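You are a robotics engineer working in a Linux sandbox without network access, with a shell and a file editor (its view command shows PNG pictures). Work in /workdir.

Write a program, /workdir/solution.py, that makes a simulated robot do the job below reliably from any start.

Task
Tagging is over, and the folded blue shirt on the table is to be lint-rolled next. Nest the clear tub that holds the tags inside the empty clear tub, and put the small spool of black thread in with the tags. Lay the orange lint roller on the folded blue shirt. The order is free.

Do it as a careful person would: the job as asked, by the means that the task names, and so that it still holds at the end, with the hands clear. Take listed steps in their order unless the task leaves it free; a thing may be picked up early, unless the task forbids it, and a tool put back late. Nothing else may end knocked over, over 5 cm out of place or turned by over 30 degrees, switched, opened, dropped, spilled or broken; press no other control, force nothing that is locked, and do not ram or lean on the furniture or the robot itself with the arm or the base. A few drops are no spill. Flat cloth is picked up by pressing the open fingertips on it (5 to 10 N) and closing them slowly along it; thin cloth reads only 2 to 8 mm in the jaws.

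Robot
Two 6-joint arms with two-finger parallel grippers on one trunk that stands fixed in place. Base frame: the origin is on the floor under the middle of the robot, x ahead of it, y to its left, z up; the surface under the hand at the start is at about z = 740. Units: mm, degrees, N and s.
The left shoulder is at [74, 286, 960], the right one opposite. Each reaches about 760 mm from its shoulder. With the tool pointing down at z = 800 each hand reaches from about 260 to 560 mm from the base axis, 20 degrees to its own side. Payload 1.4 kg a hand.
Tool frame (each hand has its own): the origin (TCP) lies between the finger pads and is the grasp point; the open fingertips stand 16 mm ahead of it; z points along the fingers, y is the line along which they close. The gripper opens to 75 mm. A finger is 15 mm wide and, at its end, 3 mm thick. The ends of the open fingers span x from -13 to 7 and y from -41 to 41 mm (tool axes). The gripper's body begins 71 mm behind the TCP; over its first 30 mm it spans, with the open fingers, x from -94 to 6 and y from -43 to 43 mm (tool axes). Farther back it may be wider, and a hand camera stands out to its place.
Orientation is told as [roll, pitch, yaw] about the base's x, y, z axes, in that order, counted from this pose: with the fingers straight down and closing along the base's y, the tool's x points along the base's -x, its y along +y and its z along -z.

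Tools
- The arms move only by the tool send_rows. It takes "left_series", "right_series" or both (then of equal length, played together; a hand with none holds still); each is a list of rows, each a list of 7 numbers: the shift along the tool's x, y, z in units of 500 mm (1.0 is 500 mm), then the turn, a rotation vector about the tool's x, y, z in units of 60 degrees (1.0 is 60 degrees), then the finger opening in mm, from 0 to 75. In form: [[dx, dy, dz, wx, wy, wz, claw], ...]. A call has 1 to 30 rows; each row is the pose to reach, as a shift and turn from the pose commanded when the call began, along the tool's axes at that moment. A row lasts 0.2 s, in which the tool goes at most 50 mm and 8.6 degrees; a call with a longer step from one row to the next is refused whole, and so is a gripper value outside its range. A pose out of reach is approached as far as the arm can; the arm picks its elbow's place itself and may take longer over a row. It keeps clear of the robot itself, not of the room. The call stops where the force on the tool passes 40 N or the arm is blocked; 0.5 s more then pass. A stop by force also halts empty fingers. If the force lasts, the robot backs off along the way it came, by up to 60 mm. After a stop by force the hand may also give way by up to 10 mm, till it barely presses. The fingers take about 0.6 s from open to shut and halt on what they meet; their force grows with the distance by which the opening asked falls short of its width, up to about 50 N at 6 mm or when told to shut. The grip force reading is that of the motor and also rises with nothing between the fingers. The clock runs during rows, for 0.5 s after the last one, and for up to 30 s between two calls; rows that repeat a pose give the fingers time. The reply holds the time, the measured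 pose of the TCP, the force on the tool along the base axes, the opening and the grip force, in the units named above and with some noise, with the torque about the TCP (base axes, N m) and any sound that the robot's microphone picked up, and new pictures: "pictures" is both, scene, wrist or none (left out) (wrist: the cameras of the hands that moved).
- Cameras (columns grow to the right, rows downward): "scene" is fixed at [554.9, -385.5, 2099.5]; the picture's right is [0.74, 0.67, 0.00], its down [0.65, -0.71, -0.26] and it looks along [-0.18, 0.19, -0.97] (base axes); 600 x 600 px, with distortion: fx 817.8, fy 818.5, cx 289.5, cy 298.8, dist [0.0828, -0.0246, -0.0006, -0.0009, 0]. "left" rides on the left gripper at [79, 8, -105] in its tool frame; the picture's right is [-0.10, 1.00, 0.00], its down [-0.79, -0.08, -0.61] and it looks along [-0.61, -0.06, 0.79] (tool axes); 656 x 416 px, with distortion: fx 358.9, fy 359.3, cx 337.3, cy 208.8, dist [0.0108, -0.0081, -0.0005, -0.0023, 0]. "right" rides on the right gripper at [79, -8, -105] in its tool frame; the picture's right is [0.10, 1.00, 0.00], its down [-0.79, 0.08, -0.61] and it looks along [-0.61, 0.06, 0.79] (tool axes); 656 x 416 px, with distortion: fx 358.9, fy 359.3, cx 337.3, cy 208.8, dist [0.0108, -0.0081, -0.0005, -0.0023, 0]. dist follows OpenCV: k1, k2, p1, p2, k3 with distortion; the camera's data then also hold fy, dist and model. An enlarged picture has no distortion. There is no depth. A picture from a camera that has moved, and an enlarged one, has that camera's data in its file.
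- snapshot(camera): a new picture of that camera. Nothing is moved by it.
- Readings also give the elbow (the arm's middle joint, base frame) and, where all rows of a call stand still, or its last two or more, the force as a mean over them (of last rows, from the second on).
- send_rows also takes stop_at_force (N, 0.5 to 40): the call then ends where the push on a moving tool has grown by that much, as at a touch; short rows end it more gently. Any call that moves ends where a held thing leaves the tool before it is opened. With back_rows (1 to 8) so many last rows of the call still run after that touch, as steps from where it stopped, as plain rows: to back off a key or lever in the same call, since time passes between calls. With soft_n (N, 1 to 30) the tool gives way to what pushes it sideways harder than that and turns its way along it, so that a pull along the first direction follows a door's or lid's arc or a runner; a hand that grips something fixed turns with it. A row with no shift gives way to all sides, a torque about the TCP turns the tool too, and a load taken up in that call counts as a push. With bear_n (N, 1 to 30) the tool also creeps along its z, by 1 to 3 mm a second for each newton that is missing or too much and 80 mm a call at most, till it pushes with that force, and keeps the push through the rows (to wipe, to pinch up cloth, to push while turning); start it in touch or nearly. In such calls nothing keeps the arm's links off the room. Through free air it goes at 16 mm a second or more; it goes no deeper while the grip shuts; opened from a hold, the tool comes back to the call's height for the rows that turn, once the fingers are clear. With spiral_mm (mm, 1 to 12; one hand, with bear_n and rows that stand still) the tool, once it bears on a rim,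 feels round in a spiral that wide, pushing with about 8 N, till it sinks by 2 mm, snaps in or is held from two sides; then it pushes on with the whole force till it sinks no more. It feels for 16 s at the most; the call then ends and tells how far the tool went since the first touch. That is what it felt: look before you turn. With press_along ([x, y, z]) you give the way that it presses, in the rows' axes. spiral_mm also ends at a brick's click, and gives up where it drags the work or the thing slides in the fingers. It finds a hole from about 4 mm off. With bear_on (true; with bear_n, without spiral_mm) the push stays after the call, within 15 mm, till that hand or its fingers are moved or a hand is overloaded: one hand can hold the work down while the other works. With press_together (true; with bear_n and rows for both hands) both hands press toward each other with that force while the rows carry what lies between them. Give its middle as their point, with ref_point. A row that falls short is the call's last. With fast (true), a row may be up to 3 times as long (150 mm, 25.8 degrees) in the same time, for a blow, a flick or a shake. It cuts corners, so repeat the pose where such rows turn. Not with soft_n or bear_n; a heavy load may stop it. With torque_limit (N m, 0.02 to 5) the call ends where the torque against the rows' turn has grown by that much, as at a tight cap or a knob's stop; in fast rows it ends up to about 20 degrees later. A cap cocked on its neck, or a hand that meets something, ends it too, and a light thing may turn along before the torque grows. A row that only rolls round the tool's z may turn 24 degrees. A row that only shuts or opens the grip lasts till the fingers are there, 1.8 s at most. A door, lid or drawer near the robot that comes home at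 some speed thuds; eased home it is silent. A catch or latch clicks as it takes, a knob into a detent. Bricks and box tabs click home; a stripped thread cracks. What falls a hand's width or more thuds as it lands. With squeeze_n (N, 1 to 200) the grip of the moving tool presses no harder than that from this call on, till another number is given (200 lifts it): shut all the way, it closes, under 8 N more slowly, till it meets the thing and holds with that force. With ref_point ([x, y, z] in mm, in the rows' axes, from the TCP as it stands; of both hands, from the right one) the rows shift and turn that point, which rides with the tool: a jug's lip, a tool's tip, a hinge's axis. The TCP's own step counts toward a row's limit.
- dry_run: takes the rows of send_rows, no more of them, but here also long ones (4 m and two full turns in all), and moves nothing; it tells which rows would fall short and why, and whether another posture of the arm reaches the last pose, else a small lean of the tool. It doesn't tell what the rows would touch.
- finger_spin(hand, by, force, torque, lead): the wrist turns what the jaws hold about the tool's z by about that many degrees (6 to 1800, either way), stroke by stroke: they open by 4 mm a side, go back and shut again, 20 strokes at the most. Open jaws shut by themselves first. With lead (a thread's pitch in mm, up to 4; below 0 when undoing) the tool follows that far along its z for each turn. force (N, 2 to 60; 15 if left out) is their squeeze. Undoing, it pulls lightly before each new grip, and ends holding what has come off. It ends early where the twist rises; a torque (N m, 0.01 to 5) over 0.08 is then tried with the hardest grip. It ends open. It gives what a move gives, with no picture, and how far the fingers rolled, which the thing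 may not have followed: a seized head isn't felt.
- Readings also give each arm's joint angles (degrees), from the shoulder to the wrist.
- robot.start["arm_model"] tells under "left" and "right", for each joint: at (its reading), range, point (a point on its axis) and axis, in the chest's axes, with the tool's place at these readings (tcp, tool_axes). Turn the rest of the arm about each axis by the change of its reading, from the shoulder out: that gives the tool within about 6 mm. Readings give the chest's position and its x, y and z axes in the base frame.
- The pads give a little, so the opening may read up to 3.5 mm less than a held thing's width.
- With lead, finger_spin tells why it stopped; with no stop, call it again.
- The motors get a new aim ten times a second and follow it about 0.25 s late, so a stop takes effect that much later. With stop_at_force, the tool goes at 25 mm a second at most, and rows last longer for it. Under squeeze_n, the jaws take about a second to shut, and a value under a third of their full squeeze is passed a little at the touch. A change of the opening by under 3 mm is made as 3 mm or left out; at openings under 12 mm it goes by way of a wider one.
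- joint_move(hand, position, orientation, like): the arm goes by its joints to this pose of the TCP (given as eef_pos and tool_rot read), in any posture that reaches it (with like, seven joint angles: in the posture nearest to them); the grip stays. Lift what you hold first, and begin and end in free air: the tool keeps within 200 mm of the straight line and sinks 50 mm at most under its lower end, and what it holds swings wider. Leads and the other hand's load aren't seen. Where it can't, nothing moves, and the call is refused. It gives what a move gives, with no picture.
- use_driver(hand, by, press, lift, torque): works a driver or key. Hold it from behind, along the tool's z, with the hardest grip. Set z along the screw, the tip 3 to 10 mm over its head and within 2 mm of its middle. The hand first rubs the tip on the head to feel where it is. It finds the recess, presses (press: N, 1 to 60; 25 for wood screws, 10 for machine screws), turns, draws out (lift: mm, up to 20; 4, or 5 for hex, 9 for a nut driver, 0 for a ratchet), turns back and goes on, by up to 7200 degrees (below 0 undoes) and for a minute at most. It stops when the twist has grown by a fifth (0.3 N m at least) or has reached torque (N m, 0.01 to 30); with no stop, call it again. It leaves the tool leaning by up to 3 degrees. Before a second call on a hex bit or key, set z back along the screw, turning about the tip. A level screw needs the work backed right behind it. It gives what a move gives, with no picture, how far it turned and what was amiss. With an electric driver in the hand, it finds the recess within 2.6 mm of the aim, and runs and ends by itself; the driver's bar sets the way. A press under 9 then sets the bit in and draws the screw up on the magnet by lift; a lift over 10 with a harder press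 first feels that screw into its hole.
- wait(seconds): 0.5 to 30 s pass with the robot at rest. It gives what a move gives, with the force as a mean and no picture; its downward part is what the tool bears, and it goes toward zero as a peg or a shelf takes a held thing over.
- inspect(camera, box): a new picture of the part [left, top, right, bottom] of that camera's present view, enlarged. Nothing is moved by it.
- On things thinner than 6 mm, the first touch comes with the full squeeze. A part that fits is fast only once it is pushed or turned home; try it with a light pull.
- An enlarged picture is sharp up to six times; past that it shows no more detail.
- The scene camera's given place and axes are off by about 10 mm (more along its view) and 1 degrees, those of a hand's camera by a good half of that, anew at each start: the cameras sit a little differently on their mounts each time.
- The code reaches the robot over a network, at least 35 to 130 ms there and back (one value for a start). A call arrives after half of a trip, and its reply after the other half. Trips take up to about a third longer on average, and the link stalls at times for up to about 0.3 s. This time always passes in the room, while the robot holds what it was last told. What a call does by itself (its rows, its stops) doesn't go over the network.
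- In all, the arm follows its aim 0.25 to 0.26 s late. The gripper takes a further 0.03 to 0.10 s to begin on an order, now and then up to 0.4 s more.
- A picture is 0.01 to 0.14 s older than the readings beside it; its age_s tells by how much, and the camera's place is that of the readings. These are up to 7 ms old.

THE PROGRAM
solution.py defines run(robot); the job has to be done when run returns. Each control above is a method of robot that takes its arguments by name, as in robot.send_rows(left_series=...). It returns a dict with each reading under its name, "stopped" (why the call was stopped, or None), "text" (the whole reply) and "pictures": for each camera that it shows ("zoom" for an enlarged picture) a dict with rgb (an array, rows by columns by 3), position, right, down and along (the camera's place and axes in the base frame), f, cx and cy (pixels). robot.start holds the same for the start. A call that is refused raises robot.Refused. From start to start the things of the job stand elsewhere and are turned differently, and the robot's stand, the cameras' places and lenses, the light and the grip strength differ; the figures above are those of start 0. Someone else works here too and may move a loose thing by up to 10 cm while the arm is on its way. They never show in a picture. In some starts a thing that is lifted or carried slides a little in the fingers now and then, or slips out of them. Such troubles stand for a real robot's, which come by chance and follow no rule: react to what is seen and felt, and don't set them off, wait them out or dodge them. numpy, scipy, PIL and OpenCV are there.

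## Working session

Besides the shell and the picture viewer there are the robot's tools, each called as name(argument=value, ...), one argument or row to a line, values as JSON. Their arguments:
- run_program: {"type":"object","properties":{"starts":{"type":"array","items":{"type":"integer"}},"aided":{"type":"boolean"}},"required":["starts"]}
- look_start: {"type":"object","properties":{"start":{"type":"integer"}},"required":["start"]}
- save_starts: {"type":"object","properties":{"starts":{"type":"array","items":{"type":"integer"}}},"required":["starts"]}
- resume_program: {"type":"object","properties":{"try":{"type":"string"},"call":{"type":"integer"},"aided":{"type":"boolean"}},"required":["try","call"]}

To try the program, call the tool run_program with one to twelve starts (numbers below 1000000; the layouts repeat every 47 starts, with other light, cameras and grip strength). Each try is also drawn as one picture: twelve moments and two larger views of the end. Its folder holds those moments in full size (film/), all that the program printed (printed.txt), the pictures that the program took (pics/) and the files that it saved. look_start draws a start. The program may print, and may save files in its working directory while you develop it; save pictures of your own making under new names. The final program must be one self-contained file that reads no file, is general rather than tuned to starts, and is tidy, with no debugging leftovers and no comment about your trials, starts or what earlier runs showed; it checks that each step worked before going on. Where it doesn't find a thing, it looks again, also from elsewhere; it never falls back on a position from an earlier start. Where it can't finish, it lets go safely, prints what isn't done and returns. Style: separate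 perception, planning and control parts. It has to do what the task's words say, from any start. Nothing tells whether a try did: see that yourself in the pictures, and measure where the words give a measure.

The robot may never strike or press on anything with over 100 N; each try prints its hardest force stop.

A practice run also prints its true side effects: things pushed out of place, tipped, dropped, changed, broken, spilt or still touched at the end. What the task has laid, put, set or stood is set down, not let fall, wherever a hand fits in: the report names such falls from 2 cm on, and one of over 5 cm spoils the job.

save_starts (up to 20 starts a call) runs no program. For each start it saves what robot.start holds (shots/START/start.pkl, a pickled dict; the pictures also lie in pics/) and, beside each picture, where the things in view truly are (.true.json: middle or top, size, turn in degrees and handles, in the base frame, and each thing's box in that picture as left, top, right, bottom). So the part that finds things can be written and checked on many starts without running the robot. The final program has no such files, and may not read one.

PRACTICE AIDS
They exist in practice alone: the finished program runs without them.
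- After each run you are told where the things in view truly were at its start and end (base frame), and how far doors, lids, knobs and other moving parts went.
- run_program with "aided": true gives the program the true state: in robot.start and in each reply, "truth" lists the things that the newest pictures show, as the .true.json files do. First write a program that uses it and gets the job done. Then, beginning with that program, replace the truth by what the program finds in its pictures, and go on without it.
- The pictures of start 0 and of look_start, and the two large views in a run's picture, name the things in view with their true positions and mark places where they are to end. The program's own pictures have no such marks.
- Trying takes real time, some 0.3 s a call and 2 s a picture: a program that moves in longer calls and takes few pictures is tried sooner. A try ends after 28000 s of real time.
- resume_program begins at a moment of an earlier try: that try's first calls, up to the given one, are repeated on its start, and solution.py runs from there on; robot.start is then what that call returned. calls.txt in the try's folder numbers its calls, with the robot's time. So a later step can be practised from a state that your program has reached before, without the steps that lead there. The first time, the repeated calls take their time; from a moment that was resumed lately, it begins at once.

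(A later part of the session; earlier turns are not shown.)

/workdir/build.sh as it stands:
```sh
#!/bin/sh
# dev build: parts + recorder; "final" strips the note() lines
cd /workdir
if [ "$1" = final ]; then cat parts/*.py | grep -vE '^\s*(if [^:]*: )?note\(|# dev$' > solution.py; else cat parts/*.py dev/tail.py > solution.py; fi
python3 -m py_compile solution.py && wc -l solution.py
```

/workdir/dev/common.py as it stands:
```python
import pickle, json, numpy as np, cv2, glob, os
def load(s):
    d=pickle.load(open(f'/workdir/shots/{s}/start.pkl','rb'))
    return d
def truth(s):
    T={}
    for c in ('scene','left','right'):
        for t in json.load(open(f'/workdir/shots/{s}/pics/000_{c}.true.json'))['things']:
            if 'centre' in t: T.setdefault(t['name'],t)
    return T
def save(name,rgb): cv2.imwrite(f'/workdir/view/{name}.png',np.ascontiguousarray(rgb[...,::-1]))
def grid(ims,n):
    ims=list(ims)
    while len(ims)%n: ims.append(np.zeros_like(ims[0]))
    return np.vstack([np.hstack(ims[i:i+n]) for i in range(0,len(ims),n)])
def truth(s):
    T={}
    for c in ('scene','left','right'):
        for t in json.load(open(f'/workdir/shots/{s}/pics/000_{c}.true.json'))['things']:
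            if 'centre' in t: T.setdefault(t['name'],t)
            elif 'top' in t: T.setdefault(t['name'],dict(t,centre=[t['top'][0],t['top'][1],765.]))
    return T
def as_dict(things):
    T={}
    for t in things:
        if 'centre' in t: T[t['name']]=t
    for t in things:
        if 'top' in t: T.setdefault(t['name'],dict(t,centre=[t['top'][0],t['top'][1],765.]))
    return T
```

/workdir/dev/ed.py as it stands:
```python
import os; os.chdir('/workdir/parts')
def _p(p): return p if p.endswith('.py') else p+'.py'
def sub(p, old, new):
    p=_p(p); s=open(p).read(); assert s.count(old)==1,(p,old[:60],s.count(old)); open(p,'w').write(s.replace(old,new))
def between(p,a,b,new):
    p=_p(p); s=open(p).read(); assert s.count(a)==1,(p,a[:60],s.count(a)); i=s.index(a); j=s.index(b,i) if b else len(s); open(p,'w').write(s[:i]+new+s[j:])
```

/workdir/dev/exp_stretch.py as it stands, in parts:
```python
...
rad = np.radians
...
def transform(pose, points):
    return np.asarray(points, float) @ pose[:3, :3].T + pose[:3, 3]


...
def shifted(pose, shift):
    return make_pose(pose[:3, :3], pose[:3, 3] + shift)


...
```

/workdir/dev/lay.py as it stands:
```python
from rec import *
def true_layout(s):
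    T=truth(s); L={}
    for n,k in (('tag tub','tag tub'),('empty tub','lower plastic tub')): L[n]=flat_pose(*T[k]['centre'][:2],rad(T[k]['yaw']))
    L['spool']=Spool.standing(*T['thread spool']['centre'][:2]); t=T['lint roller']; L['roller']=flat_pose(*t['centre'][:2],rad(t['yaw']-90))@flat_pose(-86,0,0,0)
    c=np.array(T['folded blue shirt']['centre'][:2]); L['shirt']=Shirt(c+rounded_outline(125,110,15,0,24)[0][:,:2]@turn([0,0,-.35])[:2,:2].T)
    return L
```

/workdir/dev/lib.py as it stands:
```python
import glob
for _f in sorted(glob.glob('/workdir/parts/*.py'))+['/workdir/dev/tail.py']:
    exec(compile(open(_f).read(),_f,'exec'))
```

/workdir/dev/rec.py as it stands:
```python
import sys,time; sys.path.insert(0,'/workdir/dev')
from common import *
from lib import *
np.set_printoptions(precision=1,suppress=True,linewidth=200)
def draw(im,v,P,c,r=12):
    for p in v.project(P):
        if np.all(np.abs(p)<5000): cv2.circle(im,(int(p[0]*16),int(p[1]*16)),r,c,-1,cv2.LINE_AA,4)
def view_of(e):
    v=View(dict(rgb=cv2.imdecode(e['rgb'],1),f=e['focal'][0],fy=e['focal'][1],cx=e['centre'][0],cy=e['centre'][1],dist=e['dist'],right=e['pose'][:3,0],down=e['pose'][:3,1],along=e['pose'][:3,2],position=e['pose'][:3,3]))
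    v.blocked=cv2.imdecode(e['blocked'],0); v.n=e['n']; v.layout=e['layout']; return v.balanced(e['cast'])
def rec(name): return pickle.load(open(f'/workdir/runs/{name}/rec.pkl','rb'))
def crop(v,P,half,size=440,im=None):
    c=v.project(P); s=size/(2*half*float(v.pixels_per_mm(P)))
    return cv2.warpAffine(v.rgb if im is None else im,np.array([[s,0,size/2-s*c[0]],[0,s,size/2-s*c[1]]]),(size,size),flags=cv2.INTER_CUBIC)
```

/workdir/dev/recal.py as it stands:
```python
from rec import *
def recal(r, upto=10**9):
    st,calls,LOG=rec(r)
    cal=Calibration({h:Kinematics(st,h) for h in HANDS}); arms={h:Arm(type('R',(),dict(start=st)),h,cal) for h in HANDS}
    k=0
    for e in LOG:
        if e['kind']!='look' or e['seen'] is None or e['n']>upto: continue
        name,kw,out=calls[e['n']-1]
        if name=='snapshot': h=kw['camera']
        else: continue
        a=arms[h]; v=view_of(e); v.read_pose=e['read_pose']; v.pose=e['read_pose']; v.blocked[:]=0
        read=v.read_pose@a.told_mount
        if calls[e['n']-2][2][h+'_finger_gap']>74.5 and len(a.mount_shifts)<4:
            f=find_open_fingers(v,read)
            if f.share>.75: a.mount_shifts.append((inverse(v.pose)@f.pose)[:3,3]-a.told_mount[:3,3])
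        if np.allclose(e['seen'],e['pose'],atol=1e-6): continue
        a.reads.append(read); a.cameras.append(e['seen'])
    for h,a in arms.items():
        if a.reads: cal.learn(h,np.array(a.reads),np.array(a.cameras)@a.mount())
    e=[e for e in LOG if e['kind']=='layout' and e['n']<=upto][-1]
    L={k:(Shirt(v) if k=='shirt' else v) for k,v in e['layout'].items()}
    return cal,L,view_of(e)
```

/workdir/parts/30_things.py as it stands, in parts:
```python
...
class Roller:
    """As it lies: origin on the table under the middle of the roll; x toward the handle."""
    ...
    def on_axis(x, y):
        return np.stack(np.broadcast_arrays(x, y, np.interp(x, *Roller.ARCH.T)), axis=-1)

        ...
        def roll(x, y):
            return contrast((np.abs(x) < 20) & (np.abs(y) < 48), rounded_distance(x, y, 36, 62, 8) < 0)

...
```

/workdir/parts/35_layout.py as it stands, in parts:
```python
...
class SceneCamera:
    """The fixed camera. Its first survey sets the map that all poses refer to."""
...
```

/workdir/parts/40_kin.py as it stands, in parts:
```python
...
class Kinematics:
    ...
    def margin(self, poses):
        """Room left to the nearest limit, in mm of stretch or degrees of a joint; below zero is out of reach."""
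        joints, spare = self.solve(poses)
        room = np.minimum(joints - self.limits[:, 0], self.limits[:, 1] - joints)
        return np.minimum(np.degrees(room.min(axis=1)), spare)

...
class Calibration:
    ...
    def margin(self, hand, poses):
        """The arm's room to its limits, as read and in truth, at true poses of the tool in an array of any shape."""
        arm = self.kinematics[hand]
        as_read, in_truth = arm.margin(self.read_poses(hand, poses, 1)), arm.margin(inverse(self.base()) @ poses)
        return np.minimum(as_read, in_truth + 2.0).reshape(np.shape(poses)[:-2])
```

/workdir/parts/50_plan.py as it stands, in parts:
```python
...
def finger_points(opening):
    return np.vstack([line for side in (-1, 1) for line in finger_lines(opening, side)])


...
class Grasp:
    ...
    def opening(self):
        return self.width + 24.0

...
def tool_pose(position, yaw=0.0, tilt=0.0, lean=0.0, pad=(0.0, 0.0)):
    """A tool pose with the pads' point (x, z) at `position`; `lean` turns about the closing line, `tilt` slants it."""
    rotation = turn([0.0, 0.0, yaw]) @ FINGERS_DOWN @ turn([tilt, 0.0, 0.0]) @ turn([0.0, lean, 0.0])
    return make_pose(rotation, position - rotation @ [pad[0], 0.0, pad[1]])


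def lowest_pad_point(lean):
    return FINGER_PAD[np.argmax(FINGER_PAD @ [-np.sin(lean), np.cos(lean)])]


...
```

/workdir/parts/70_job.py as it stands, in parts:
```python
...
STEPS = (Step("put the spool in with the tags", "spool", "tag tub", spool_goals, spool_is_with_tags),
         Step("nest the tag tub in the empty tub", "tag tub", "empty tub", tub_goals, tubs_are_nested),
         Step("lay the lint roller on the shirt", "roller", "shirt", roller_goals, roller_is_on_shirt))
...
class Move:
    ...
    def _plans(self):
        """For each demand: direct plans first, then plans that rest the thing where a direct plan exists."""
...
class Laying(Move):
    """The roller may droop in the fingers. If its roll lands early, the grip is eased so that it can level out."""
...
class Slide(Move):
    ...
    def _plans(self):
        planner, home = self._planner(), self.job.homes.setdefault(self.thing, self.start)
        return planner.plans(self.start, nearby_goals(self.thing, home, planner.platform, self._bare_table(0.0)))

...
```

```bash
cd /workdir; cat > /tmp/e2.py <<'EOF'
import sys; sys.path.insert(0,'/workdir/dev')
from ed import *
between('50_plan','def roller_grasps','GRASPS = {','''def handle_grasps():
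    for x, yaw, tilt, lean, depth in itertools.product((94.0, 104.0, 114.0, 124.0), (0.0, np.pi),
                                                       rad(np.arange(-55, 56, 11)), rad(np.arange(-48, 49, 12)),
                                                       (8.0, 0.0)):
        cost = (tilt / rad(35)) ** 2 + (lean / rad(30)) ** 2 + (x - 94.0) / 20 + (8.0 - depth) / 8
        grasp = Grasp(tool_pose(Roller.on_axis(x, 0.0), yaw, tilt, lean, (-4.0, -depth)), 26.0, cost)
        fingers = transform(grasp.tool, finger_points(grasp.width))
        if fingers[fingers[:, 2] < 50.0, 0].min() > Roller.NECK:
            yield grasp


def fork_grasps():
    """The band is pinched as deep as the roll lets the finger; a higher pinch can lean, and so reach, farther."""
    for index, side, yaw, lean in itertools.product((3, 4, 5, 6), (1, -1), (0.0, np.pi), rad(np.arange(-56, 57, 4))):
        before, at, after = Roller.FORK[index - 1:index + 2] * [1, side]
        for z in (23.0, 27.0, 31.0):
            tool = tool_pose([*at, z], yaw + np.arctan2(*(after - before)[::-1]), 0.0, lean, lowest_pad_point(lean))
            grasp = Grasp(tool, 5.0, 5.0 + (lean / rad(30)) ** 2 + (z - 23.0) / 4)
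            fingers = transform(tool, finger_points(grasp.opening()))
            if np.hypot(fingers[:, 0], fingers[:, 2] - Roller.RADIUS).min() > Roller.RADIUS + 4.0:
                yield grasp
                break


def roller_grasps(_):
    """By the handle if the arm reaches it, else by the fork's band; never by the sticky roll."""
    return [*handle_grasps(), *fork_grasps()]


''')
EOF
python3 /tmp/e2.py
cat > dev/t116.py <<'EOF'
from recal import *
import lay
cal,L,v=recal('040_start41')
class Sc:
    view=v
    bare_table=SceneCamera.bare_table
class J:
    calibration=cal; scene=Sc(); layout=L
R0=L['roller']
for dx,dy in [(0,0),(15,0),(30,0),(45,0),(0,50),(0,100),(0,-50),(0,-100)]:
    L['roller']=shifted(R0,np.array([dx,dy,0.]))
    m=Laying(J,STEPS[2],'roller'); m.start=L['roller']; t=time.time()
    p=next(m._plans(),None)
    if p is None: print(dx,dy,None,'%.1fs'%(time.time()-t)); continue
    T0=m.start@p.grasp.tool
    print(dx,dy,p.hand,'relay',m.relay,'room',m.room,'cost %.1f'%p.cost,p.grasp.width,'tilt %.0f'%np.degrees(np.arccos(-T0[2,2])),'margin',cal.margin(p.hand,[T0,p.goal@p.grasp.tool]),p.grasp.tool[:3,3],'%.1fs'%(time.time()-t))
EOF
cd dev; python3 t116.py; python3 t15.py 4 7 10 26 37 38 41
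```

```text
0 0 right relay False room 1.0 cost 8.6 5.0 tilt 48 margin [24.6 30.9] [41.  55.1 42.1] 0.4s
15 0 right relay False room 1.0 cost 9.6 5.0 tilt 48 margin [29.  32.5] [33.2 56.4 46.1] 0.4s
30 0 right relay False room 1.0 cost 10.4 5.0 tilt 48 margin [15.  32.5] [33.2 56.4 46.1] 0.3s
45 0 None 1.1s
0 50 right relay False room 1.0 cost 9.6 5.0 tilt 48 margin [21.  32.5] [33.2 56.4 46.1] 0.4s
0 100 left relay True room 0.35 cost 12.7 5.0 tilt 48 margin [14.5 20. ] [33.2 56.4 46.1] 3.8s
0 -50 right relay False room 1.0 cost 7.7 5.0 tilt 48 margin [19.6 31.4] [48.3 52.4 38.1] 0.5s
0 -100 right relay False room 1.0 cost 6.8 5.0 tilt 40 margin [30.1 38.7] [42.9 54.  39.2] 0.5s
 4 | spo r c 3.2 w28 tilt  8 m  4 22 z  95 | tag l c 0.2 w 6 tilt 13 m 57 47 z  94 | rol r c 7.0 w 5 tilt 24 m 31 36 z  52 1.3s
 7 | spo r c 0.0 w28 tilt  0 m 48 40 z  94 | tag r c 0.6 w 6 tilt 15 m 44 14 z  94 | rol r c 7.8 w 5 tilt 36 m 26 45 z  52 1.6s
10 | spo r c 0.0 w28 tilt  0 m 54 32 z  94 | tag l c 1.1 w 6 tilt 15 m 40 56 z  93 | rol r c10.8 w 5 tilt 48 m 24 47 z  52 1.8s
26 | spo r c 0.0 w28 tilt  0 m 55 32 z  94 | tag l c 0.7 w 6 tilt 15 m 42 21 z  93 | rol r c 8.1 w 5 tilt 40 m 27 35 z  52 1.6s
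37 | spo r c 0.0 w28 tilt  0 m 49 44 z  94 | tag l c 0.3 w 6 tilt 13 m 53 31 z  94 | rol r c 7.1 w 5 tilt 28 m 39 32 z  52 2.0s
38 | spo r c 0.0 w28 tilt  0 m 54 35 z  94 | tag l c 4.3 w 6 tilt 42 m 63 37 z  94 | rol r c 8.0 w 5 tilt 40 m 27 55 z  52 1.6s
41 | spo r c 0.0 w28 tilt  0 m 52 49 z  94 | tag l c 0.2 w 6 tilt 13 m 40 58 z  94 | rol r c 9.0 w 5 tilt 40 m 31 34 z  52 1.6s
```

```bash
cd /workdir; for d in runs/029* runs/03[016]* runs/040*; do n=$(grep -c 'plan tag tub .* Nesting' $d/log.txt); s=$(grep -c ' seated ' $d/log.txt); l=$(grep -c ' layout ' $d/log.txt); t=$(grep -c TROUBLE $d/log.txt); [ $s -gt 1 -o $t -gt 0 ] && echo "$(basename $d) plans $n seated $s surveys $l troubles $t"; done; cat > dev/t117.py <<'EOF'
from rec import *
st,calls,LOG=rec('040_start41')
for i in range(76,87):
    n,k,o=calls[i]
    if 'left_eef_pos' in o: print(i+1,n,o['time'],o['left_eef_pos'],o['left_tool_rot'],o['left_finger_gap'],o['left_ft_force'],len(k.get('left_series',[])),k.get('left_series',[[0]*7])[-1][6], 'sound' in o['text'] or 'thud' in o['text'])
ims=[]
for e in LOG:
    if e['kind']=='look' and e['n'] in (81,): ims.append(cv2.resize(view_of(e).rgb,(694,440)))
for e in LOG:
    if e['kind']=='layout' and e['n']==149: v=view_of(e); ims.append(np.pad(crop(v,e['layout']['tag tub'][:3,3],130),((0,0),(0,254),(0,0))))
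save('t117',grid(ims,2))
EOF
cd dev; python3 t117.py
```

```text
029_start141 plans 3 seated 3 surveys 5 troubles 0
029_start152 plans 4 seated 1 surveys 5 troubles 1
030_start152 plans 4 seated 1 surveys 6 troubles 2
030_start154 plans 2 seated 1 surveys 5 troubles 1
030_start156 plans 2 seated 1 surveys 5 troubles 1
030_start161 plans 2 seated 1 surveys 5 troubles 1
031_start166 plans 2 seated 1 surveys 5 troubles 1
031_start171 plans 2 seated 1 surveys 4 troubles 10
036_start150 plans 3 seated 1 surveys 6 troubles 1
036_start155 plans 3 seated 1 surveys 6 troubles 1
036_start178 plans 2 seated 1 surveys 5 troubles 1
040_start41 plans 3 seated 2 surveys 13 troubles 9
78 send_rows 116.5 [395.5, 119.5, 845.5] [-11.1, -1.3, 37.5] 5.3 [0.9, 0.8, 0.9] 3 0.0 False
79 send_rows 118.3 [397.7, 120.5, 804.4] [-11.3, -1.6, 37.4] 5.3 [-0.2, -0.4, 3.4] 6 0.0 False
80 wait 119.4 [397.7, 120.5, 804.3] [-11.3, -1.6, 37.4] 5.3 [-0.7, -0.2, 2.7] 0 0 False
82 send_rows 120.5 [400.0, 119.5, 803.7] [-12.0, -2.0, 37.4] 29.3 [0.3, 0.3, 3.1] 1 29.5 False
83 send_rows 122.1 [392.5, 129.9, 861.1] [-11.8, -1.9, 37.1] 29.3 [1.2, -1.0, -1.9] 5 29.5 False
84 send_rows 123.1 [393.1, 129.6, 882.0] [-12.0, -2.1, 37.4] 75.0 [0.1, 0.1, -1.9] 2 75.0 False
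85 joint_move 124.9 [160.3, 570.1, 985.2] [0.0, 0.8, 69.7] 75.0 [2.5, 3.3, -0.6] 0 0 False
```

View /workdir/view/t117.png

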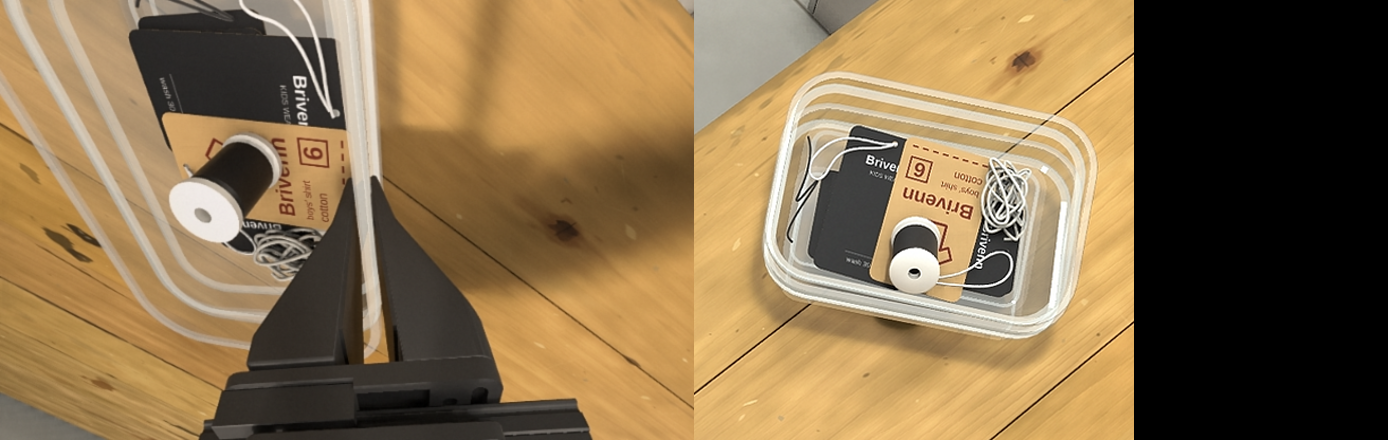

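```bash
cd /workdir; ./build.sh final; python3 dev/lint.py
```

```text
2648 solution.py
unused arg _measure_load view 2307
```

run_program(
  starts=[88,135,104,120,226,91],
)

```text
start 88: the program ran to its end; ended at 179 s after 128 calls; force stops 0; side effects: none; picture: runs/041_start88/film.png
truly, at the start (base frame, mm): tag tub middle [351.0, -120.0, 765.0], turned -98.0 degrees; lower plastic tub top [434.0, 79.0, 742.0], turned 131.0 degrees; thread spool middle [387.0, -337.0, 761.0], turned -93.0 degrees; tag tub top [351.0, -120.0, 742.0], turned -98.0 degrees; lint roller middle [710.0, -116.0, 763.0], turned 113.0 degrees; folded blue shirt middle [453.0, -481.0, 742.0], its own corners [[560.0, -436.0, 741.0], [568.0, -489.0, 741.0], [534.0, -393.0, 742.0], [558.0, -538.0, 743.0]], 30% lying open; tag string middle [311.0, -86.0, 746.0]; length of tag string middle [291.0, -117.0, 744.0]; strung black hang tag middle [329.0, -117.0, 747.0], turned -13.0 degrees; strung brown hang tag middle [362.0, -122.0, 747.0], turned 167.0 degrees; bare black tag card middle [338.0, -130.0, 743.0], turned -98.0 degrees; bare black tag card middle [343.0, -130.0, 745.0], turned -98.0 degrees; bare black tag card middle [366.0, -134.0, 746.0], turned -99.0 degrees; bare black tag card middle [368.0, -134.0, 745.0], turned -96.0 degrees; lower plastic tub middle [434.0, 79.0, 765.0], turned 131.0 degrees; hank of tag string middle [407.0, -119.0, 753.0]
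truly, at the end (base frame, mm): tag tub middle [429.0, 81.0, 781.0], turned -49.0 degrees; lower plastic tub top [429.0, 82.0, 742.0], turned 131.0 degrees; thread spool middle [426.0, 81.0, 785.0], turned -34.0 degrees; tag tub top [429.0, 81.0, 758.0], turned -49.0 degrees; lint roller middle [455.0, -476.0, 766.0], turned 110.0 degrees; folded blue shirt middle [453.0, -482.0, 742.0], its own corners [[560.0, -437.0, 741.0], [568.0, -489.0, 741.0], [534.0, -393.0, 742.0], [558.0, -538.0, 743.0]], 29% lying open; sticky roll middle [375.0, -505.0, 767.0], turned to 4.6 degrees (shut 0.0, open 360.0); shirt button middle [401.0, -493.0, 744.0], turned -80.0 degrees
truly, parts that move: sticky roll turns from 0 (shut) to 360 (open) degrees: -5.9 at the start, -5.9 to 6.4 on the way, 4.6 at the end
The job is done.

start 135: the program ran to its end; ended at 266 s after 167 calls; force stops 0; side effects: none; picture: runs/041_start135/film.png
truly, at the start (base frame, mm): tag tub middle [351.0, -120.0, 765.0], turned -98.0 degrees; lower plastic tub top [434.0, 79.0, 742.0], turned 131.0 degrees; thread spool middle [387.0, -337.0, 761.0], turned -93.0 degrees; tag tub top [351.0, -120.0, 742.0], turned -98.0 degrees; lint roller middle [710.0, -117.0, 763.0], turned 113.0 degrees; folded blue shirt middle [453.0, -481.0, 742.0], its own corners [[560.0, -437.0, 741.0], [568.0, -489.0, 741.0], [534.0, -393.0, 742.0], [558.0, -538.0, 743.0]], 30% lying open; tag string middle [311.0, -85.0, 746.0]; tag string middle [383.0, -157.0, 748.0]; bare black tag card middle [343.0, -131.0, 745.0], turned -98.0 degrees; bare black tag card middle [337.0, -130.0, 743.0], turned -98.0 degrees; bare black tag card middle [366.0, -134.0, 746.0], turned -99.0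 degrees; strung black hang tag middle [329.0, -117.0, 747.0], turned -13.0 degrees; bare black tag card middle [368.0, -134.0, 745.0], turned -96.0 degrees; length of tag string middle [290.0, -117.0, 744.0]; strung brown hang tag middle [362.0, -122.0, 747.0], turned 167.0 degrees; hank of tag string middle [407.0, -119.0, 753.0]
truly, at the end (base frame, mm): tag tub middle [428.0, 83.0, 781.0], turned -50.0 degrees; lower plastic tub top [428.0, 83.0, 742.0], turned 130.0 degrees; thread spool middle [437.0, 57.0, 777.0], turned 42.0 degrees; tag tub top [428.0, 83.0, 758.0], turned -50.0 degrees; lint roller middle [457.0, -480.0, 765.0], turned 105.0 degrees; folded blue shirt middle [454.0, -482.0, 742.0], its own corners [[560.0, -437.0, 742.0], [569.0, -490.0, 741.0], [535.0, -394.0, 742.0], [559.0, -539.0, 743.0]], 30% lying open; sticky roll middle [374.0, -502.0, 767.0], turned to 10.5 degrees (shut 0.0, open 360.0); shirt button middle [402.0, -492.0, 744.0], turned -80.0 degrees
truly, parts that move: sticky roll turns from 0 (shut) to 360 (open) degrees: -5.9 at the start, -5.9 to 13.4 on the way, 10.5 at the end
The job is done.

start 104: the program ran to its end; ended at 236 s after 164 calls; force stops 0; side effects: none; picture: runs/041_start104/film.png
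truly, at the start (base frame, mm): tag tub middle [359.0, 45.0, 765.0], turned -142.0 degrees; lower plastic tub top [556.0, 245.0, 742.0], turned 153.0 degrees; thread spool middle [374.0, -255.0, 761.0], turned 140.0 degrees; tag tub top [359.0, 45.0, 742.0], turned -142.0 degrees; lint roller middle [690.0, 8.0, 763.0], turned 115.0 degrees; folded blue shirt middle [453.0, -381.0, 742.0], its own corners [[560.0, -337.0, 741.0], [568.0, -389.0, 741.0], [534.0, -293.0, 742.0], [558.0, -438.0, 743.0]], 30% lying open; length of tag string middle [318.0, 89.0, 744.0]; strung black hang tag middle [345.0, 63.0, 747.0], turned -57.0 degrees; bare black tag card middle [347.0, 43.0, 745.0], turned -142.0 degrees; bare black tag card middle [343.0, 48.0, 743.0], turned -142.0 degrees; tag string middle [354.0, 98.0, 746.0]; strung brown hang tag middle [366.0, 36.0, 747.0], turned 123.0 degrees; bare black tag card middle [361.0, 25.0, 746.0], turned -143.0 degrees; bare black tag card middle [362.0, 23.0, 745.0], turned -140.0 degrees; tag string middle [357.0, -4.0, 748.0]; hank of tag string middle [400.0, 8.0, 753.0]
truly, at the end (base frame, mm): tag tub middle [558.0, 243.0, 781.0], turned -28.0 degrees; thread spool middle [544.0, 249.0, 785.0], turned -96.0 degrees; tag tub top [558.0, 243.0, 758.0], turned -28.0 degrees; lint roller middle [458.0, -371.0, 766.0], turned 118.0 degrees; folded blue shirt middle [453.0, -381.0, 742.0], its own corners [[560.0, -337.0, 741.0], [568.0, -389.0, 741.0], [535.0, -293.0, 742.0], [558.0, -438.0, 743.0]], 30% lying open; sticky roll middle [382.0, -411.0, 767.0], turned to 20.6 degrees (shut 0.0, open 360.0); shirt button middle [401.0, -389.0, 744.0], turned -81.0 degrees
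truly, parts that move: sticky roll turns from 0 (shut) to 360 (open) degrees: -5.9 at the start, -5.9 to 21.4 on the way, 20.6 at the end; kitchen scale tare button slides from 0 (shut) to 2 (open) mm: -0 at the start, -0 to -0 on the way, -0 at the end
The job is done.

start 120: the program ran to its end; ended at 206 s after 138 calls; force stops 0; side effects: none; picture: runs/041_start120/film.png
truly, at the start (base frame, mm): tag tub middle [450.0, -90.0, 765.0], turned -90.0 degrees; lower plastic tub top [411.0, 234.0, 742.0], turned -2.0 degrees; thread spool middle [317.0, -115.0, 761.0], turned 52.0 degrees; tag tub top [450.0, -90.0, 742.0], turned -90.0 degrees; lint roller middle [710.0, -52.0, 763.0], turned 148.0 degrees; folded blue shirt middle [453.0, -481.0, 742.0], its own corners [[560.0, -437.0, 741.0], [568.0, -489.0, 741.0], [534.0, -393.0, 742.0], [558.0, -538.0, 743.0]], 30% lying open; length of tag string middle [390.0, -95.0, 744.0]; tag string middle [405.0, -62.0, 746.0]; strung black hang tag middle [427.0, -90.0, 747.0], turned -5.0 degrees; bare black tag card middle [438.0, -102.0, 743.0], turned -90.0 degrees; bare black tag card middle [444.0, -102.0, 745.0], turned -90.0 degrees; bare black tag card middle [467.0, -102.0, 746.0], turned -91.0 degrees; strung brown hang tag middle [461.0, -90.0, 747.0], turned 175.0 degrees; tag string middle [487.0, -121.0, 748.0]; lower plastic tub middle [411.0, 234.0, 765.0], turned -2.0 degrees; hank of tag string middle [505.0, -81.0, 753.0]
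truly, at the end (base frame, mm): tag tub middle [416.0, 230.0, 781.0], turned 1.0 degrees; lower plastic tub top [417.0, 231.0, 742.0], turned 0.0 degrees; thread spool middle [386.0, 210.0, 783.0], turned 168.0 degrees; tag tub top [416.0, 230.0, 758.0], turned 1.0 degrees; lint roller middle [454.0, -484.0, 765.0], turned 104.0 degrees; folded blue shirt middle [453.0, -481.0, 742.0], its own corners [[560.0, -437.0, 741.0], [568.0, -489.0, 741.0], [534.0, -393.0, 742.0], [558.0, -538.0, 743.0]], 29% lying open; sticky roll middle [371.0, -505.0, 767.0], turned to -1.6 degrees (shut 0.0, open 360.0)
truly, parts that move: sticky roll turns from 0 (shut) to 360 (open) degrees: -5.9 at the start, -6.2 to 3.1 on the way, -1.6 at the end
The job is done.

start 226: the program ran to its end; ended at 236 s after 171 calls; force stops 0; side effects: none; picture: runs/041_start226/film.png
truly, at the start (base frame, mm): tag tub middle [466.0, -179.0, 765.0], turned -86.0 degrees; lower plastic tub top [538.0, 119.0, 742.0], turned -148.0 degrees; thread spool middle [321.0, -188.0, 761.0], turned -37.0 degrees; tag tub top [466.0, -179.0, 742.0], turned -86.0 degrees; lint roller middle [704.0, -174.0, 763.0], turned 97.0 degrees; folded blue shirt middle [453.0, -531.0, 742.0], its own corners [[560.0, -486.0, 741.0], [568.0, -539.0, 741.0], [534.0, -443.0, 742.0], [558.0, -588.0, 743.0]], 30% lying open; length of tag string middle [406.0, -189.0, 744.0]; tag string middle [419.0, -154.0, 746.0]; strung black hang tag middle [443.0, -181.0, 747.0], turned -1.0 degrees; bare black tag card middle [455.0, -191.0, 743.0], turned -86.0 degrees; bare black tag card middle [461.0, -191.0, 745.0], turned -86.0 degrees; strung brown hang tag middle [477.0, -178.0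, 747.0], turned 179.0 degrees; bare black tag card middle [484.0, -189.0, 746.0], turned -87.0 degrees; bare black tag card middle [486.0, -189.0, 745.0], turned -84.0 degrees; tag string middle [505.0, -208.0, 748.0]; hank of tag string middle [520.0, -166.0, 753.0]
truly, at the end (base frame, mm): tag tub middle [539.0, 120.0, 781.0], turned 32.0 degrees; lower plastic tub top [539.0, 120.0, 742.0], turned -148.0 degrees; thread spool middle [538.0, 115.0, 785.0], turned 84.0 degrees; tag tub top [539.0, 120.0, 758.0], turned 32.0 degrees; lint roller middle [456.0, -531.0, 765.0], turned 89.0 degrees; folded blue shirt middle [453.0, -531.0, 742.0], its own corners [[560.0, -487.0, 741.0], [568.0, -539.0, 741.0], [534.0, -443.0, 742.0], [558.0, -588.0, 743.0]], 30% lying open; sticky roll middle [370.0, -529.0, 767.0], turned to -11.8 degrees (shut 0.0, open 360.0); shirt button middle [400.0, -539.0, 744.0], turned -81.0 degrees; shirt button middle [497.0, -523.0, 746.0], turned -81.0 degrees
truly, parts that move: sticky roll turns from 0 (shut) to 360 (open) degrees: -5.9 at the start, -11.8 to 4 on the way, -11.8 at the end
The job is done.

start 91: the program ran to its end; ended at 172 s after 129 calls; force stops 0; side effects: none; picture: runs/041_start91/film.png
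truly, at the start (base frame, mm): tag tub middle [436.0, -26.0, 765.0], turned 81.0 degrees; lower plastic tub top [402.0, 238.0, 742.0], turned -171.0 degrees; thread spool middle [307.0, -204.0, 761.0], turned -109.0 degrees; tag tub top [436.0, -26.0, 742.0], turned 81.0 degrees; lint roller middle [527.0, -192.0, 763.0], turned -95.0 degrees; folded blue shirt middle [453.0, -431.0, 742.0], its own corners [[560.0, -387.0, 741.0], [568.0, -439.0, 741.0], [534.0, -343.0, 742.0], [558.0, -488.0, 743.0]], 30% lying open; hank of tag string middle [380.0, -26.0, 753.0]; tag string middle [404.0, 11.0, 748.0]; bare black tag card middle [421.0, -12.0, 746.0], turned 80.0 degrees; bare black tag card middle [419.0, -12.0, 745.0], turned 83.0 degrees; strung brown hang tag middle [425.0, -24.0, 747.0], turned -14.0 degrees; tag string middle [476.0, -61.0, 746.0]; strung black hang tag middle [458.0, -30.0, 747.0], turned 166.0 degrees; shirt button middle [400.0, -439.0, 744.0], turned -81.0 degrees; bare black tag card middle [450.0, -17.0, 743.0], turned 81.0 degrees; lower plastic tub middle [402.0, 238.0, 765.0], turned -171.0 degrees
truly, at the end (base frame, mm): tag tub middle [403.0, 236.0, 781.0], turned -172.0 degrees; lower plastic tub top [404.0, 237.0, 742.0], turned -172.0 degrees; thread spool middle [403.0, 235.0, 786.0], turned 5.0 degrees; tag tub top [403.0, 236.0, 758.0], turned -172.0 degrees; lint roller middle [474.0, -439.0, 765.0], turned -99.0 degrees; folded blue shirt middle [453.0, -431.0, 742.0], its own corners [[560.0, -387.0, 741.0], [568.0, -439.0, 741.0], [534.0, -343.0, 742.0], [558.0, -488.0, 743.0]], 30% lying open; shirt button middle [401.0, -439.0, 744.0], turned -81.0 degrees; length of tag string middle [391.0, 300.0, 760.0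]; tag string middle [426.0, 285.0, 761.0]
truly, parts that move: sticky roll turns from 0 (shut) to 360 (open) degrees: -5.9 at the start, -80.1 to -5.9 on the way, -79.9 at the end
The job is done.
```

View /workdir/runs/041_start135/film.png

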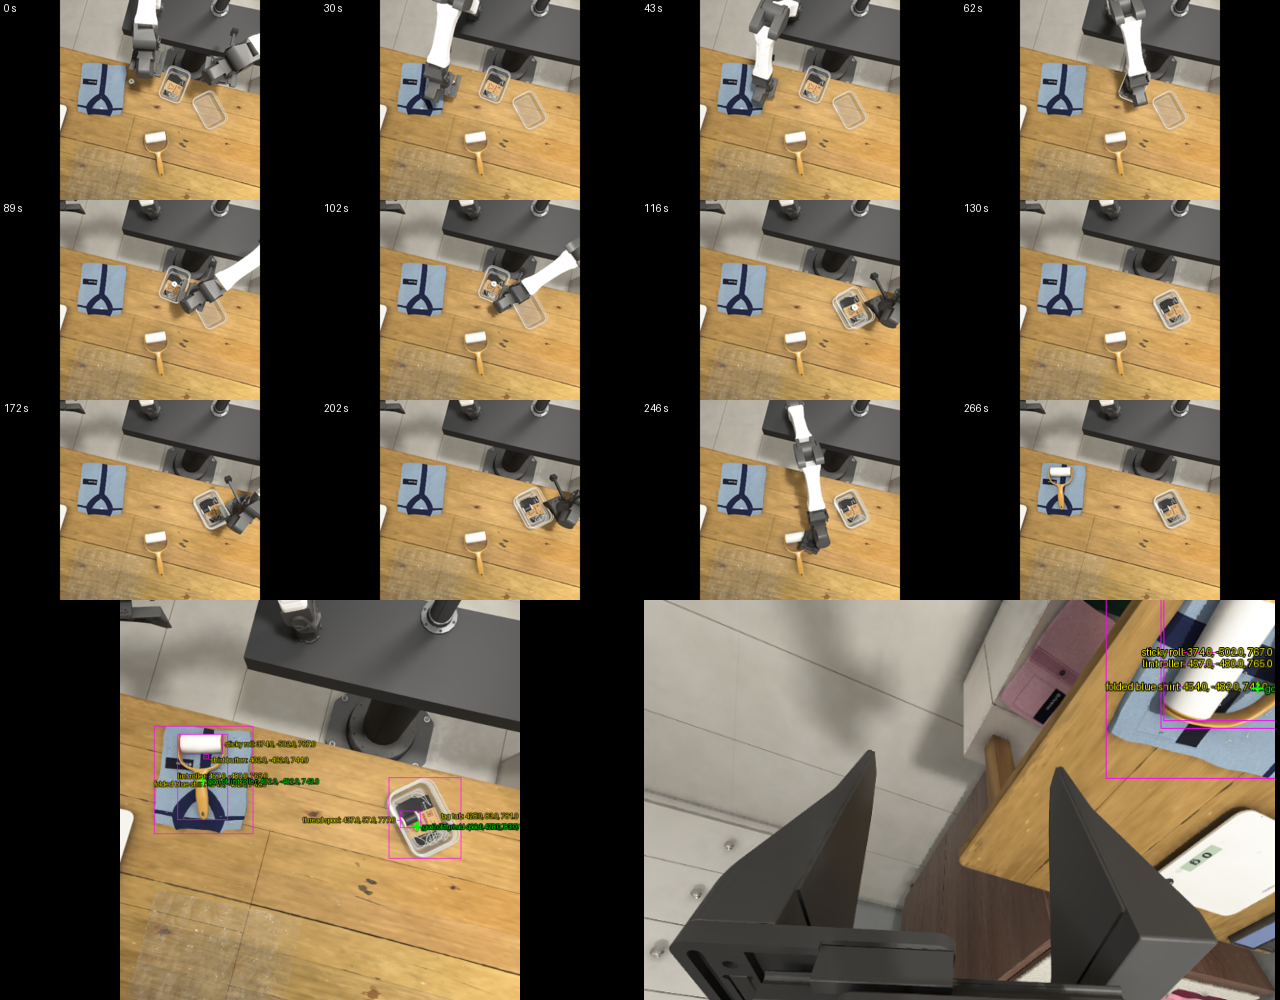

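```bash
cd /workdir; cp solution.py dev/final_041.py; ls runs | sed 's/.*start//' | sort -nu | tr '\n' ' '
```

```text
0 1 2 3 4 5 6 7 8 9 10 11 12 13 14 15 16 17 18 19 20 21 22 23 24 25 26 27 28 29 30 31 32 33 34 35 36 37 38 39 40 41 42 43 44 45 46 48 49 50 51 54 56 57 61 66 68 73 74 85 88 91 95 103 104 108 120 132 135 141 142 143 144 145 146 147 148 149 150 151 152 153 154 155 156 157 158 159 160 161 162 163 164 165 166 167 168 169 170 171 172 173 174 175 176 177 178 179 180 188 191 198 226 
```

```bash
cd /workdir; cat > dev/exp_release.py <<'EOF'
import pickle, numpy as np
from scipy.spatial.transform import Rotation
SIDE, RISE = 0.0, 0.0
def run(robot):
    st, calls, _ = pickle.load(open('/workdir/runs/040_start41/rec.pkl', 'rb'))
    o = calls[79][2]
    R = Rotation.from_euler('xyz', o['left_tool_rot'], degrees=True).as_matrix() @ np.diag([-1., 1, -1])
    out = np.sign(R[:2, 1] @ (np.array(o['left_eef_pos'][:2]) - [434, 79]))
    def look(tag):
        r = robot.snapshot(camera='left')
        import cv2; cv2.imwrite(f'/workdir/view/rel_{tag}.png', r['pictures']['left']['rgb'][..., ::-1])
    if RISE: robot.send_rows(left_series=[[0, 0, -RISE / 500, 0, 0, 0, 0]] * 2)
    for i in range(81, 85):
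        n, k, _ = calls[i]; k = dict(k)
        if i == 82:
            rows = np.array(k['left_series']); print(rows[:, :3] * 500); rows[:, 1] += out * SIDE / 500; k['left_series'] = rows.tolist()
        r = getattr(robot, n)(**k); print(n, r['left_eef_pos'], r['left_finger_gap'], r['left_ft_force'])
        if i in (81, 82): look(i)
EOF
cp dev/exp_release.py solution.py
```

```text
(no output)
```

resume_program(
  try="040_start41",
  call=81,
)

```text
start 41: the program ran to its end; ended at 125 s after 6 calls; force stops 0; side effects: none; picture: runs/042_start41/film.png
truly, at the start (base frame, mm): tag tub middle [351.0, -120.0, 765.0], turned -98.0 degrees; lower plastic tub top [434.0, 79.0, 742.0], turned 131.0 degrees; thread spool middle [387.0, -337.0, 761.0], turned -93.0 degrees; tag tub top [351.0, -120.0, 742.0], turned -98.0 degrees; lint roller middle [710.0, -117.0, 763.0], turned 113.0 degrees; folded blue shirt middle [453.0, -481.0, 742.0], its own corners [[560.0, -437.0, 741.0], [568.0, -489.0, 741.0], [534.0, -393.0, 742.0], [558.0, -538.0, 743.0]], 30% lying open; tag string middle [311.0, -85.0, 746.0]; length of tag string middle [290.0, -117.0, 744.0]; strung black hang tag middle [329.0, -117.0, 747.0], turned -13.0 degrees; strung brown hang tag middle [362.0, -122.0, 747.0], turned 167.0 degrees; lower plastic tub middle [434.0, 79.0, 765.0], turned 131.0 degrees; bare black tag card middle [337.0, -130.0, 743.0], turned -98.0 degrees; bare black tag card middle [343.0, -131.0, 745.0], turned -98.0 degrees; bare black tag card middle [366.0, -134.0, 746.0], turned -99.0 degrees; bare black tag card middle [368.0, -134.0, 745.0], turned -96.0 degrees; hank of tag string middle [407.0, -119.0, 753.0]
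truly, at the end (base frame, mm): tag tub middle [434.0, 78.0, 781.0], turned -51.0 degrees; lower plastic tub top [435.0, 78.0, 742.0], turned 130.0 degrees; thread spool middle [430.0, 88.0, 785.0], turned -35.0 degrees; tag tub top [434.0, 78.0, 758.0], turned -51.0 degrees; lint roller middle [710.0, -117.0, 763.0], turned 113.0 degrees; folded blue shirt middle [453.0, -481.0, 742.0], its own corners [[560.0, -437.0, 741.0], [568.0, -489.0, 741.0], [534.0, -393.0, 742.0], [558.0, -538.0, 743.0]], 30% lying open; shirt button middle [400.0, -489.0, 744.0], turned -81.0 degrees; shirt button middle [497.0, -474.0, 746.0], turned -81.0 degrees
send_rows [399.8, 119.4, 803.7] 29.3 [0.3, 0.0, 2.4]
[[ -4.05085985  -8.21309388 -26.28159415]
 [ -4.463236    -7.81267563 -41.30461658]
 [ -4.87169594  -7.40967541 -56.32582628]
 [ -5.27628917  -7.00427246 -71.34470109]
 [ -5.27628917  -7.00427246 -71.34470109]]
send_rows [392.6, 129.6, 860.5] 29.3 [-0.4, -1.1, -1.4]
send_rows [393.1, 129.5, 882.2] 75.0 [-1.5, -0.1, -1.9]
joint_move [160.4, 569.5, 985.6] 75.0 [-1.2, -2.5, -3.8]
```

```bash
cd /workdir; sed 's/^SIDE, RISE = .*/SIDE, RISE = 0.0, -2.0/; s/ print(rows\[:, :3\] \* 500);//' dev/exp_release.py > solution.py
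```

```text
(no output)
```

resume_program(
  try="040_start41",
  call=81,
)

```text
start 41: the program ran to its end; ended at 126 s after 7 calls; force stops 0; side effects: none; picture: runs/043_start41/film.png
truly, at the start (base frame, mm): tag tub middle [351.0, -120.0, 765.0], turned -98.0 degrees; lower plastic tub top [434.0, 79.0, 742.0], turned 131.0 degrees; thread spool middle [387.0, -337.0, 761.0], turned -93.0 degrees; tag tub top [351.0, -120.0, 742.0], turned -98.0 degrees; lint roller middle [710.0, -117.0, 763.0], turned 113.0 degrees; folded blue shirt middle [453.0, -481.0, 742.0], its own corners [[560.0, -437.0, 741.0], [568.0, -489.0, 741.0], [534.0, -393.0, 742.0], [558.0, -538.0, 743.0]], 30% lying open; tag string middle [311.0, -85.0, 746.0]; length of tag string middle [290.0, -117.0, 744.0]; strung black hang tag middle [329.0, -117.0, 747.0], turned -13.0 degrees; strung brown hang tag middle [362.0, -122.0, 747.0], turned 167.0 degrees; lower plastic tub middle [434.0, 79.0, 765.0], turned 131.0 degrees; bare black tag card middle [337.0, -130.0, 743.0], turned -98.0 degrees; bare black tag card middle [343.0, -131.0, 745.0], turned -98.0 degrees; bare black tag card middle [366.0, -134.0, 746.0], turned -99.0 degrees; bare black tag card middle [368.0, -134.0, 745.0], turned -96.0 degrees; hank of tag string middle [407.0, -119.0, 753.0]
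truly, at the end (base frame, mm): tag tub middle [434.0, 79.0, 781.0], turned -50.0 degrees; lower plastic tub top [434.0, 79.0, 742.0], turned 130.0 degrees; thread spool middle [434.0, 81.0, 785.0], turned -38.0 degrees; tag tub top [434.0, 79.0, 758.0], turned -50.0 degrees; lint roller middle [710.0, -117.0, 763.0], turned 113.0 degrees; folded blue shirt middle [453.0, -481.0, 742.0], its own corners [[560.0, -437.0, 741.0], [568.0, -489.0, 741.0], [534.0, -393.0, 742.0], [558.0, -538.0, 743.0]], 30% lying open; shirt button middle [400.0, -489.0, 744.0], turned -81.0 degrees; shirt button middle [497.0, -474.0, 746.0], turned -81.0 degrees
send_rows [399.9, 119.2, 802.5] 29.3 [0.1, -1.2, 3.1]
send_rows [393.0, 129.4, 859.4] 29.3 [-0.6, -0.7, -1.7]
send_rows [394.5, 128.0, 881.4] 75.0 [0.1, 0.7, -1.9]
joint_move [160.5, 569.5, 984.9] 75.0 [0.7, 1.8, -1.6]
```

```bash
cd /workdir; sed 's/^SIDE, RISE = .*/SIDE, RISE = 0.0, -5.0/; s/ print(rows\[:, :3\] \* 500);//' dev/exp_release.py > solution.py
```

```text
(no output)
```

resume_program(
  try="040_start41",
  call=81,
)

```text
start 41: the program ran to its end; ended at 126 s after 7 calls; force stops 0; side effects: none; picture: runs/044_start41/film.png
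truly, at the start (base frame, mm): tag tub middle [351.0, -120.0, 765.0], turned -98.0 degrees; lower plastic tub top [434.0, 79.0, 742.0], turned 131.0 degrees; thread spool middle [387.0, -337.0, 761.0], turned -93.0 degrees; tag tub top [351.0, -120.0, 742.0], turned -98.0 degrees; lint roller middle [710.0, -117.0, 763.0], turned 113.0 degrees; folded blue shirt middle [453.0, -481.0, 742.0], its own corners [[560.0, -437.0, 741.0], [568.0, -489.0, 741.0], [534.0, -393.0, 742.0], [558.0, -538.0, 743.0]], 30% lying open; tag string middle [311.0, -85.0, 746.0]; length of tag string middle [290.0, -117.0, 744.0]; strung black hang tag middle [329.0, -117.0, 747.0], turned -13.0 degrees; strung brown hang tag middle [362.0, -122.0, 747.0], turned 167.0 degrees; lower plastic tub middle [434.0, 79.0, 765.0], turned 131.0 degrees; bare black tag card middle [337.0, -130.0, 743.0], turned -98.0 degrees; bare black tag card middle [343.0, -131.0, 745.0], turned -98.0 degrees; bare black tag card middle [366.0, -134.0, 746.0], turned -99.0 degrees; bare black tag card middle [368.0, -134.0, 745.0], turned -96.0 degrees; hank of tag string middle [407.0, -119.0, 753.0]
truly, at the end (base frame, mm): tag tub middle [432.0, 81.0, 781.0], turned -49.0 degrees; lower plastic tub top [433.0, 80.0, 742.0], turned 131.0 degrees; thread spool middle [395.0, 36.0, 773.0], turned -143.0 degrees; tag tub top [432.0, 81.0, 758.0], turned -49.0 degrees; lint roller middle [710.0, -117.0, 763.0], turned 113.0 degrees; folded blue shirt middle [453.0, -481.0, 742.0], its own corners [[560.0, -437.0, 741.0], [568.0, -489.0, 741.0], [534.0, -393.0, 742.0], [558.0, -538.0, 743.0]], 30% lying open; shirt button middle [400.0, -489.0, 744.0], turned -81.0 degrees; shirt button middle [497.0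, -474.0, 746.0], turned -81.0 degrees
send_rows [400.6, 118.1, 802.1] 29.3 [-0.7, -0.8, 4.1]
send_rows [393.1, 127.7, 857.1] 29.3 [-1.7, -0.3, -1.5]
send_rows [393.9, 127.0, 877.8] 75.0 [-0.1, 0.8, -2.2]
joint_move [160.1, 569.7, 985.0] 75.0 [-0.3, -1.0, -2.8]
```

```bash
cd /workdir; python3 -c "
import cv2,numpy as np
cv2.imwrite('view/rel.png',np.hstack([cv2.imread('view/rel_81.png'),cv2.imread('view/rel_82.png')]))"; cat runs/044_start41/calls.txt | tail -8
```

```text
81 119.4 s snapshot
82 120.5 s send_rows
83 121.4 s send_rows
84 121.5 s snapshot
85 123.1 s send_rows
86 123.2 s snapshot
87 124.7 s send_rows
88 126.5 s joint_move
```

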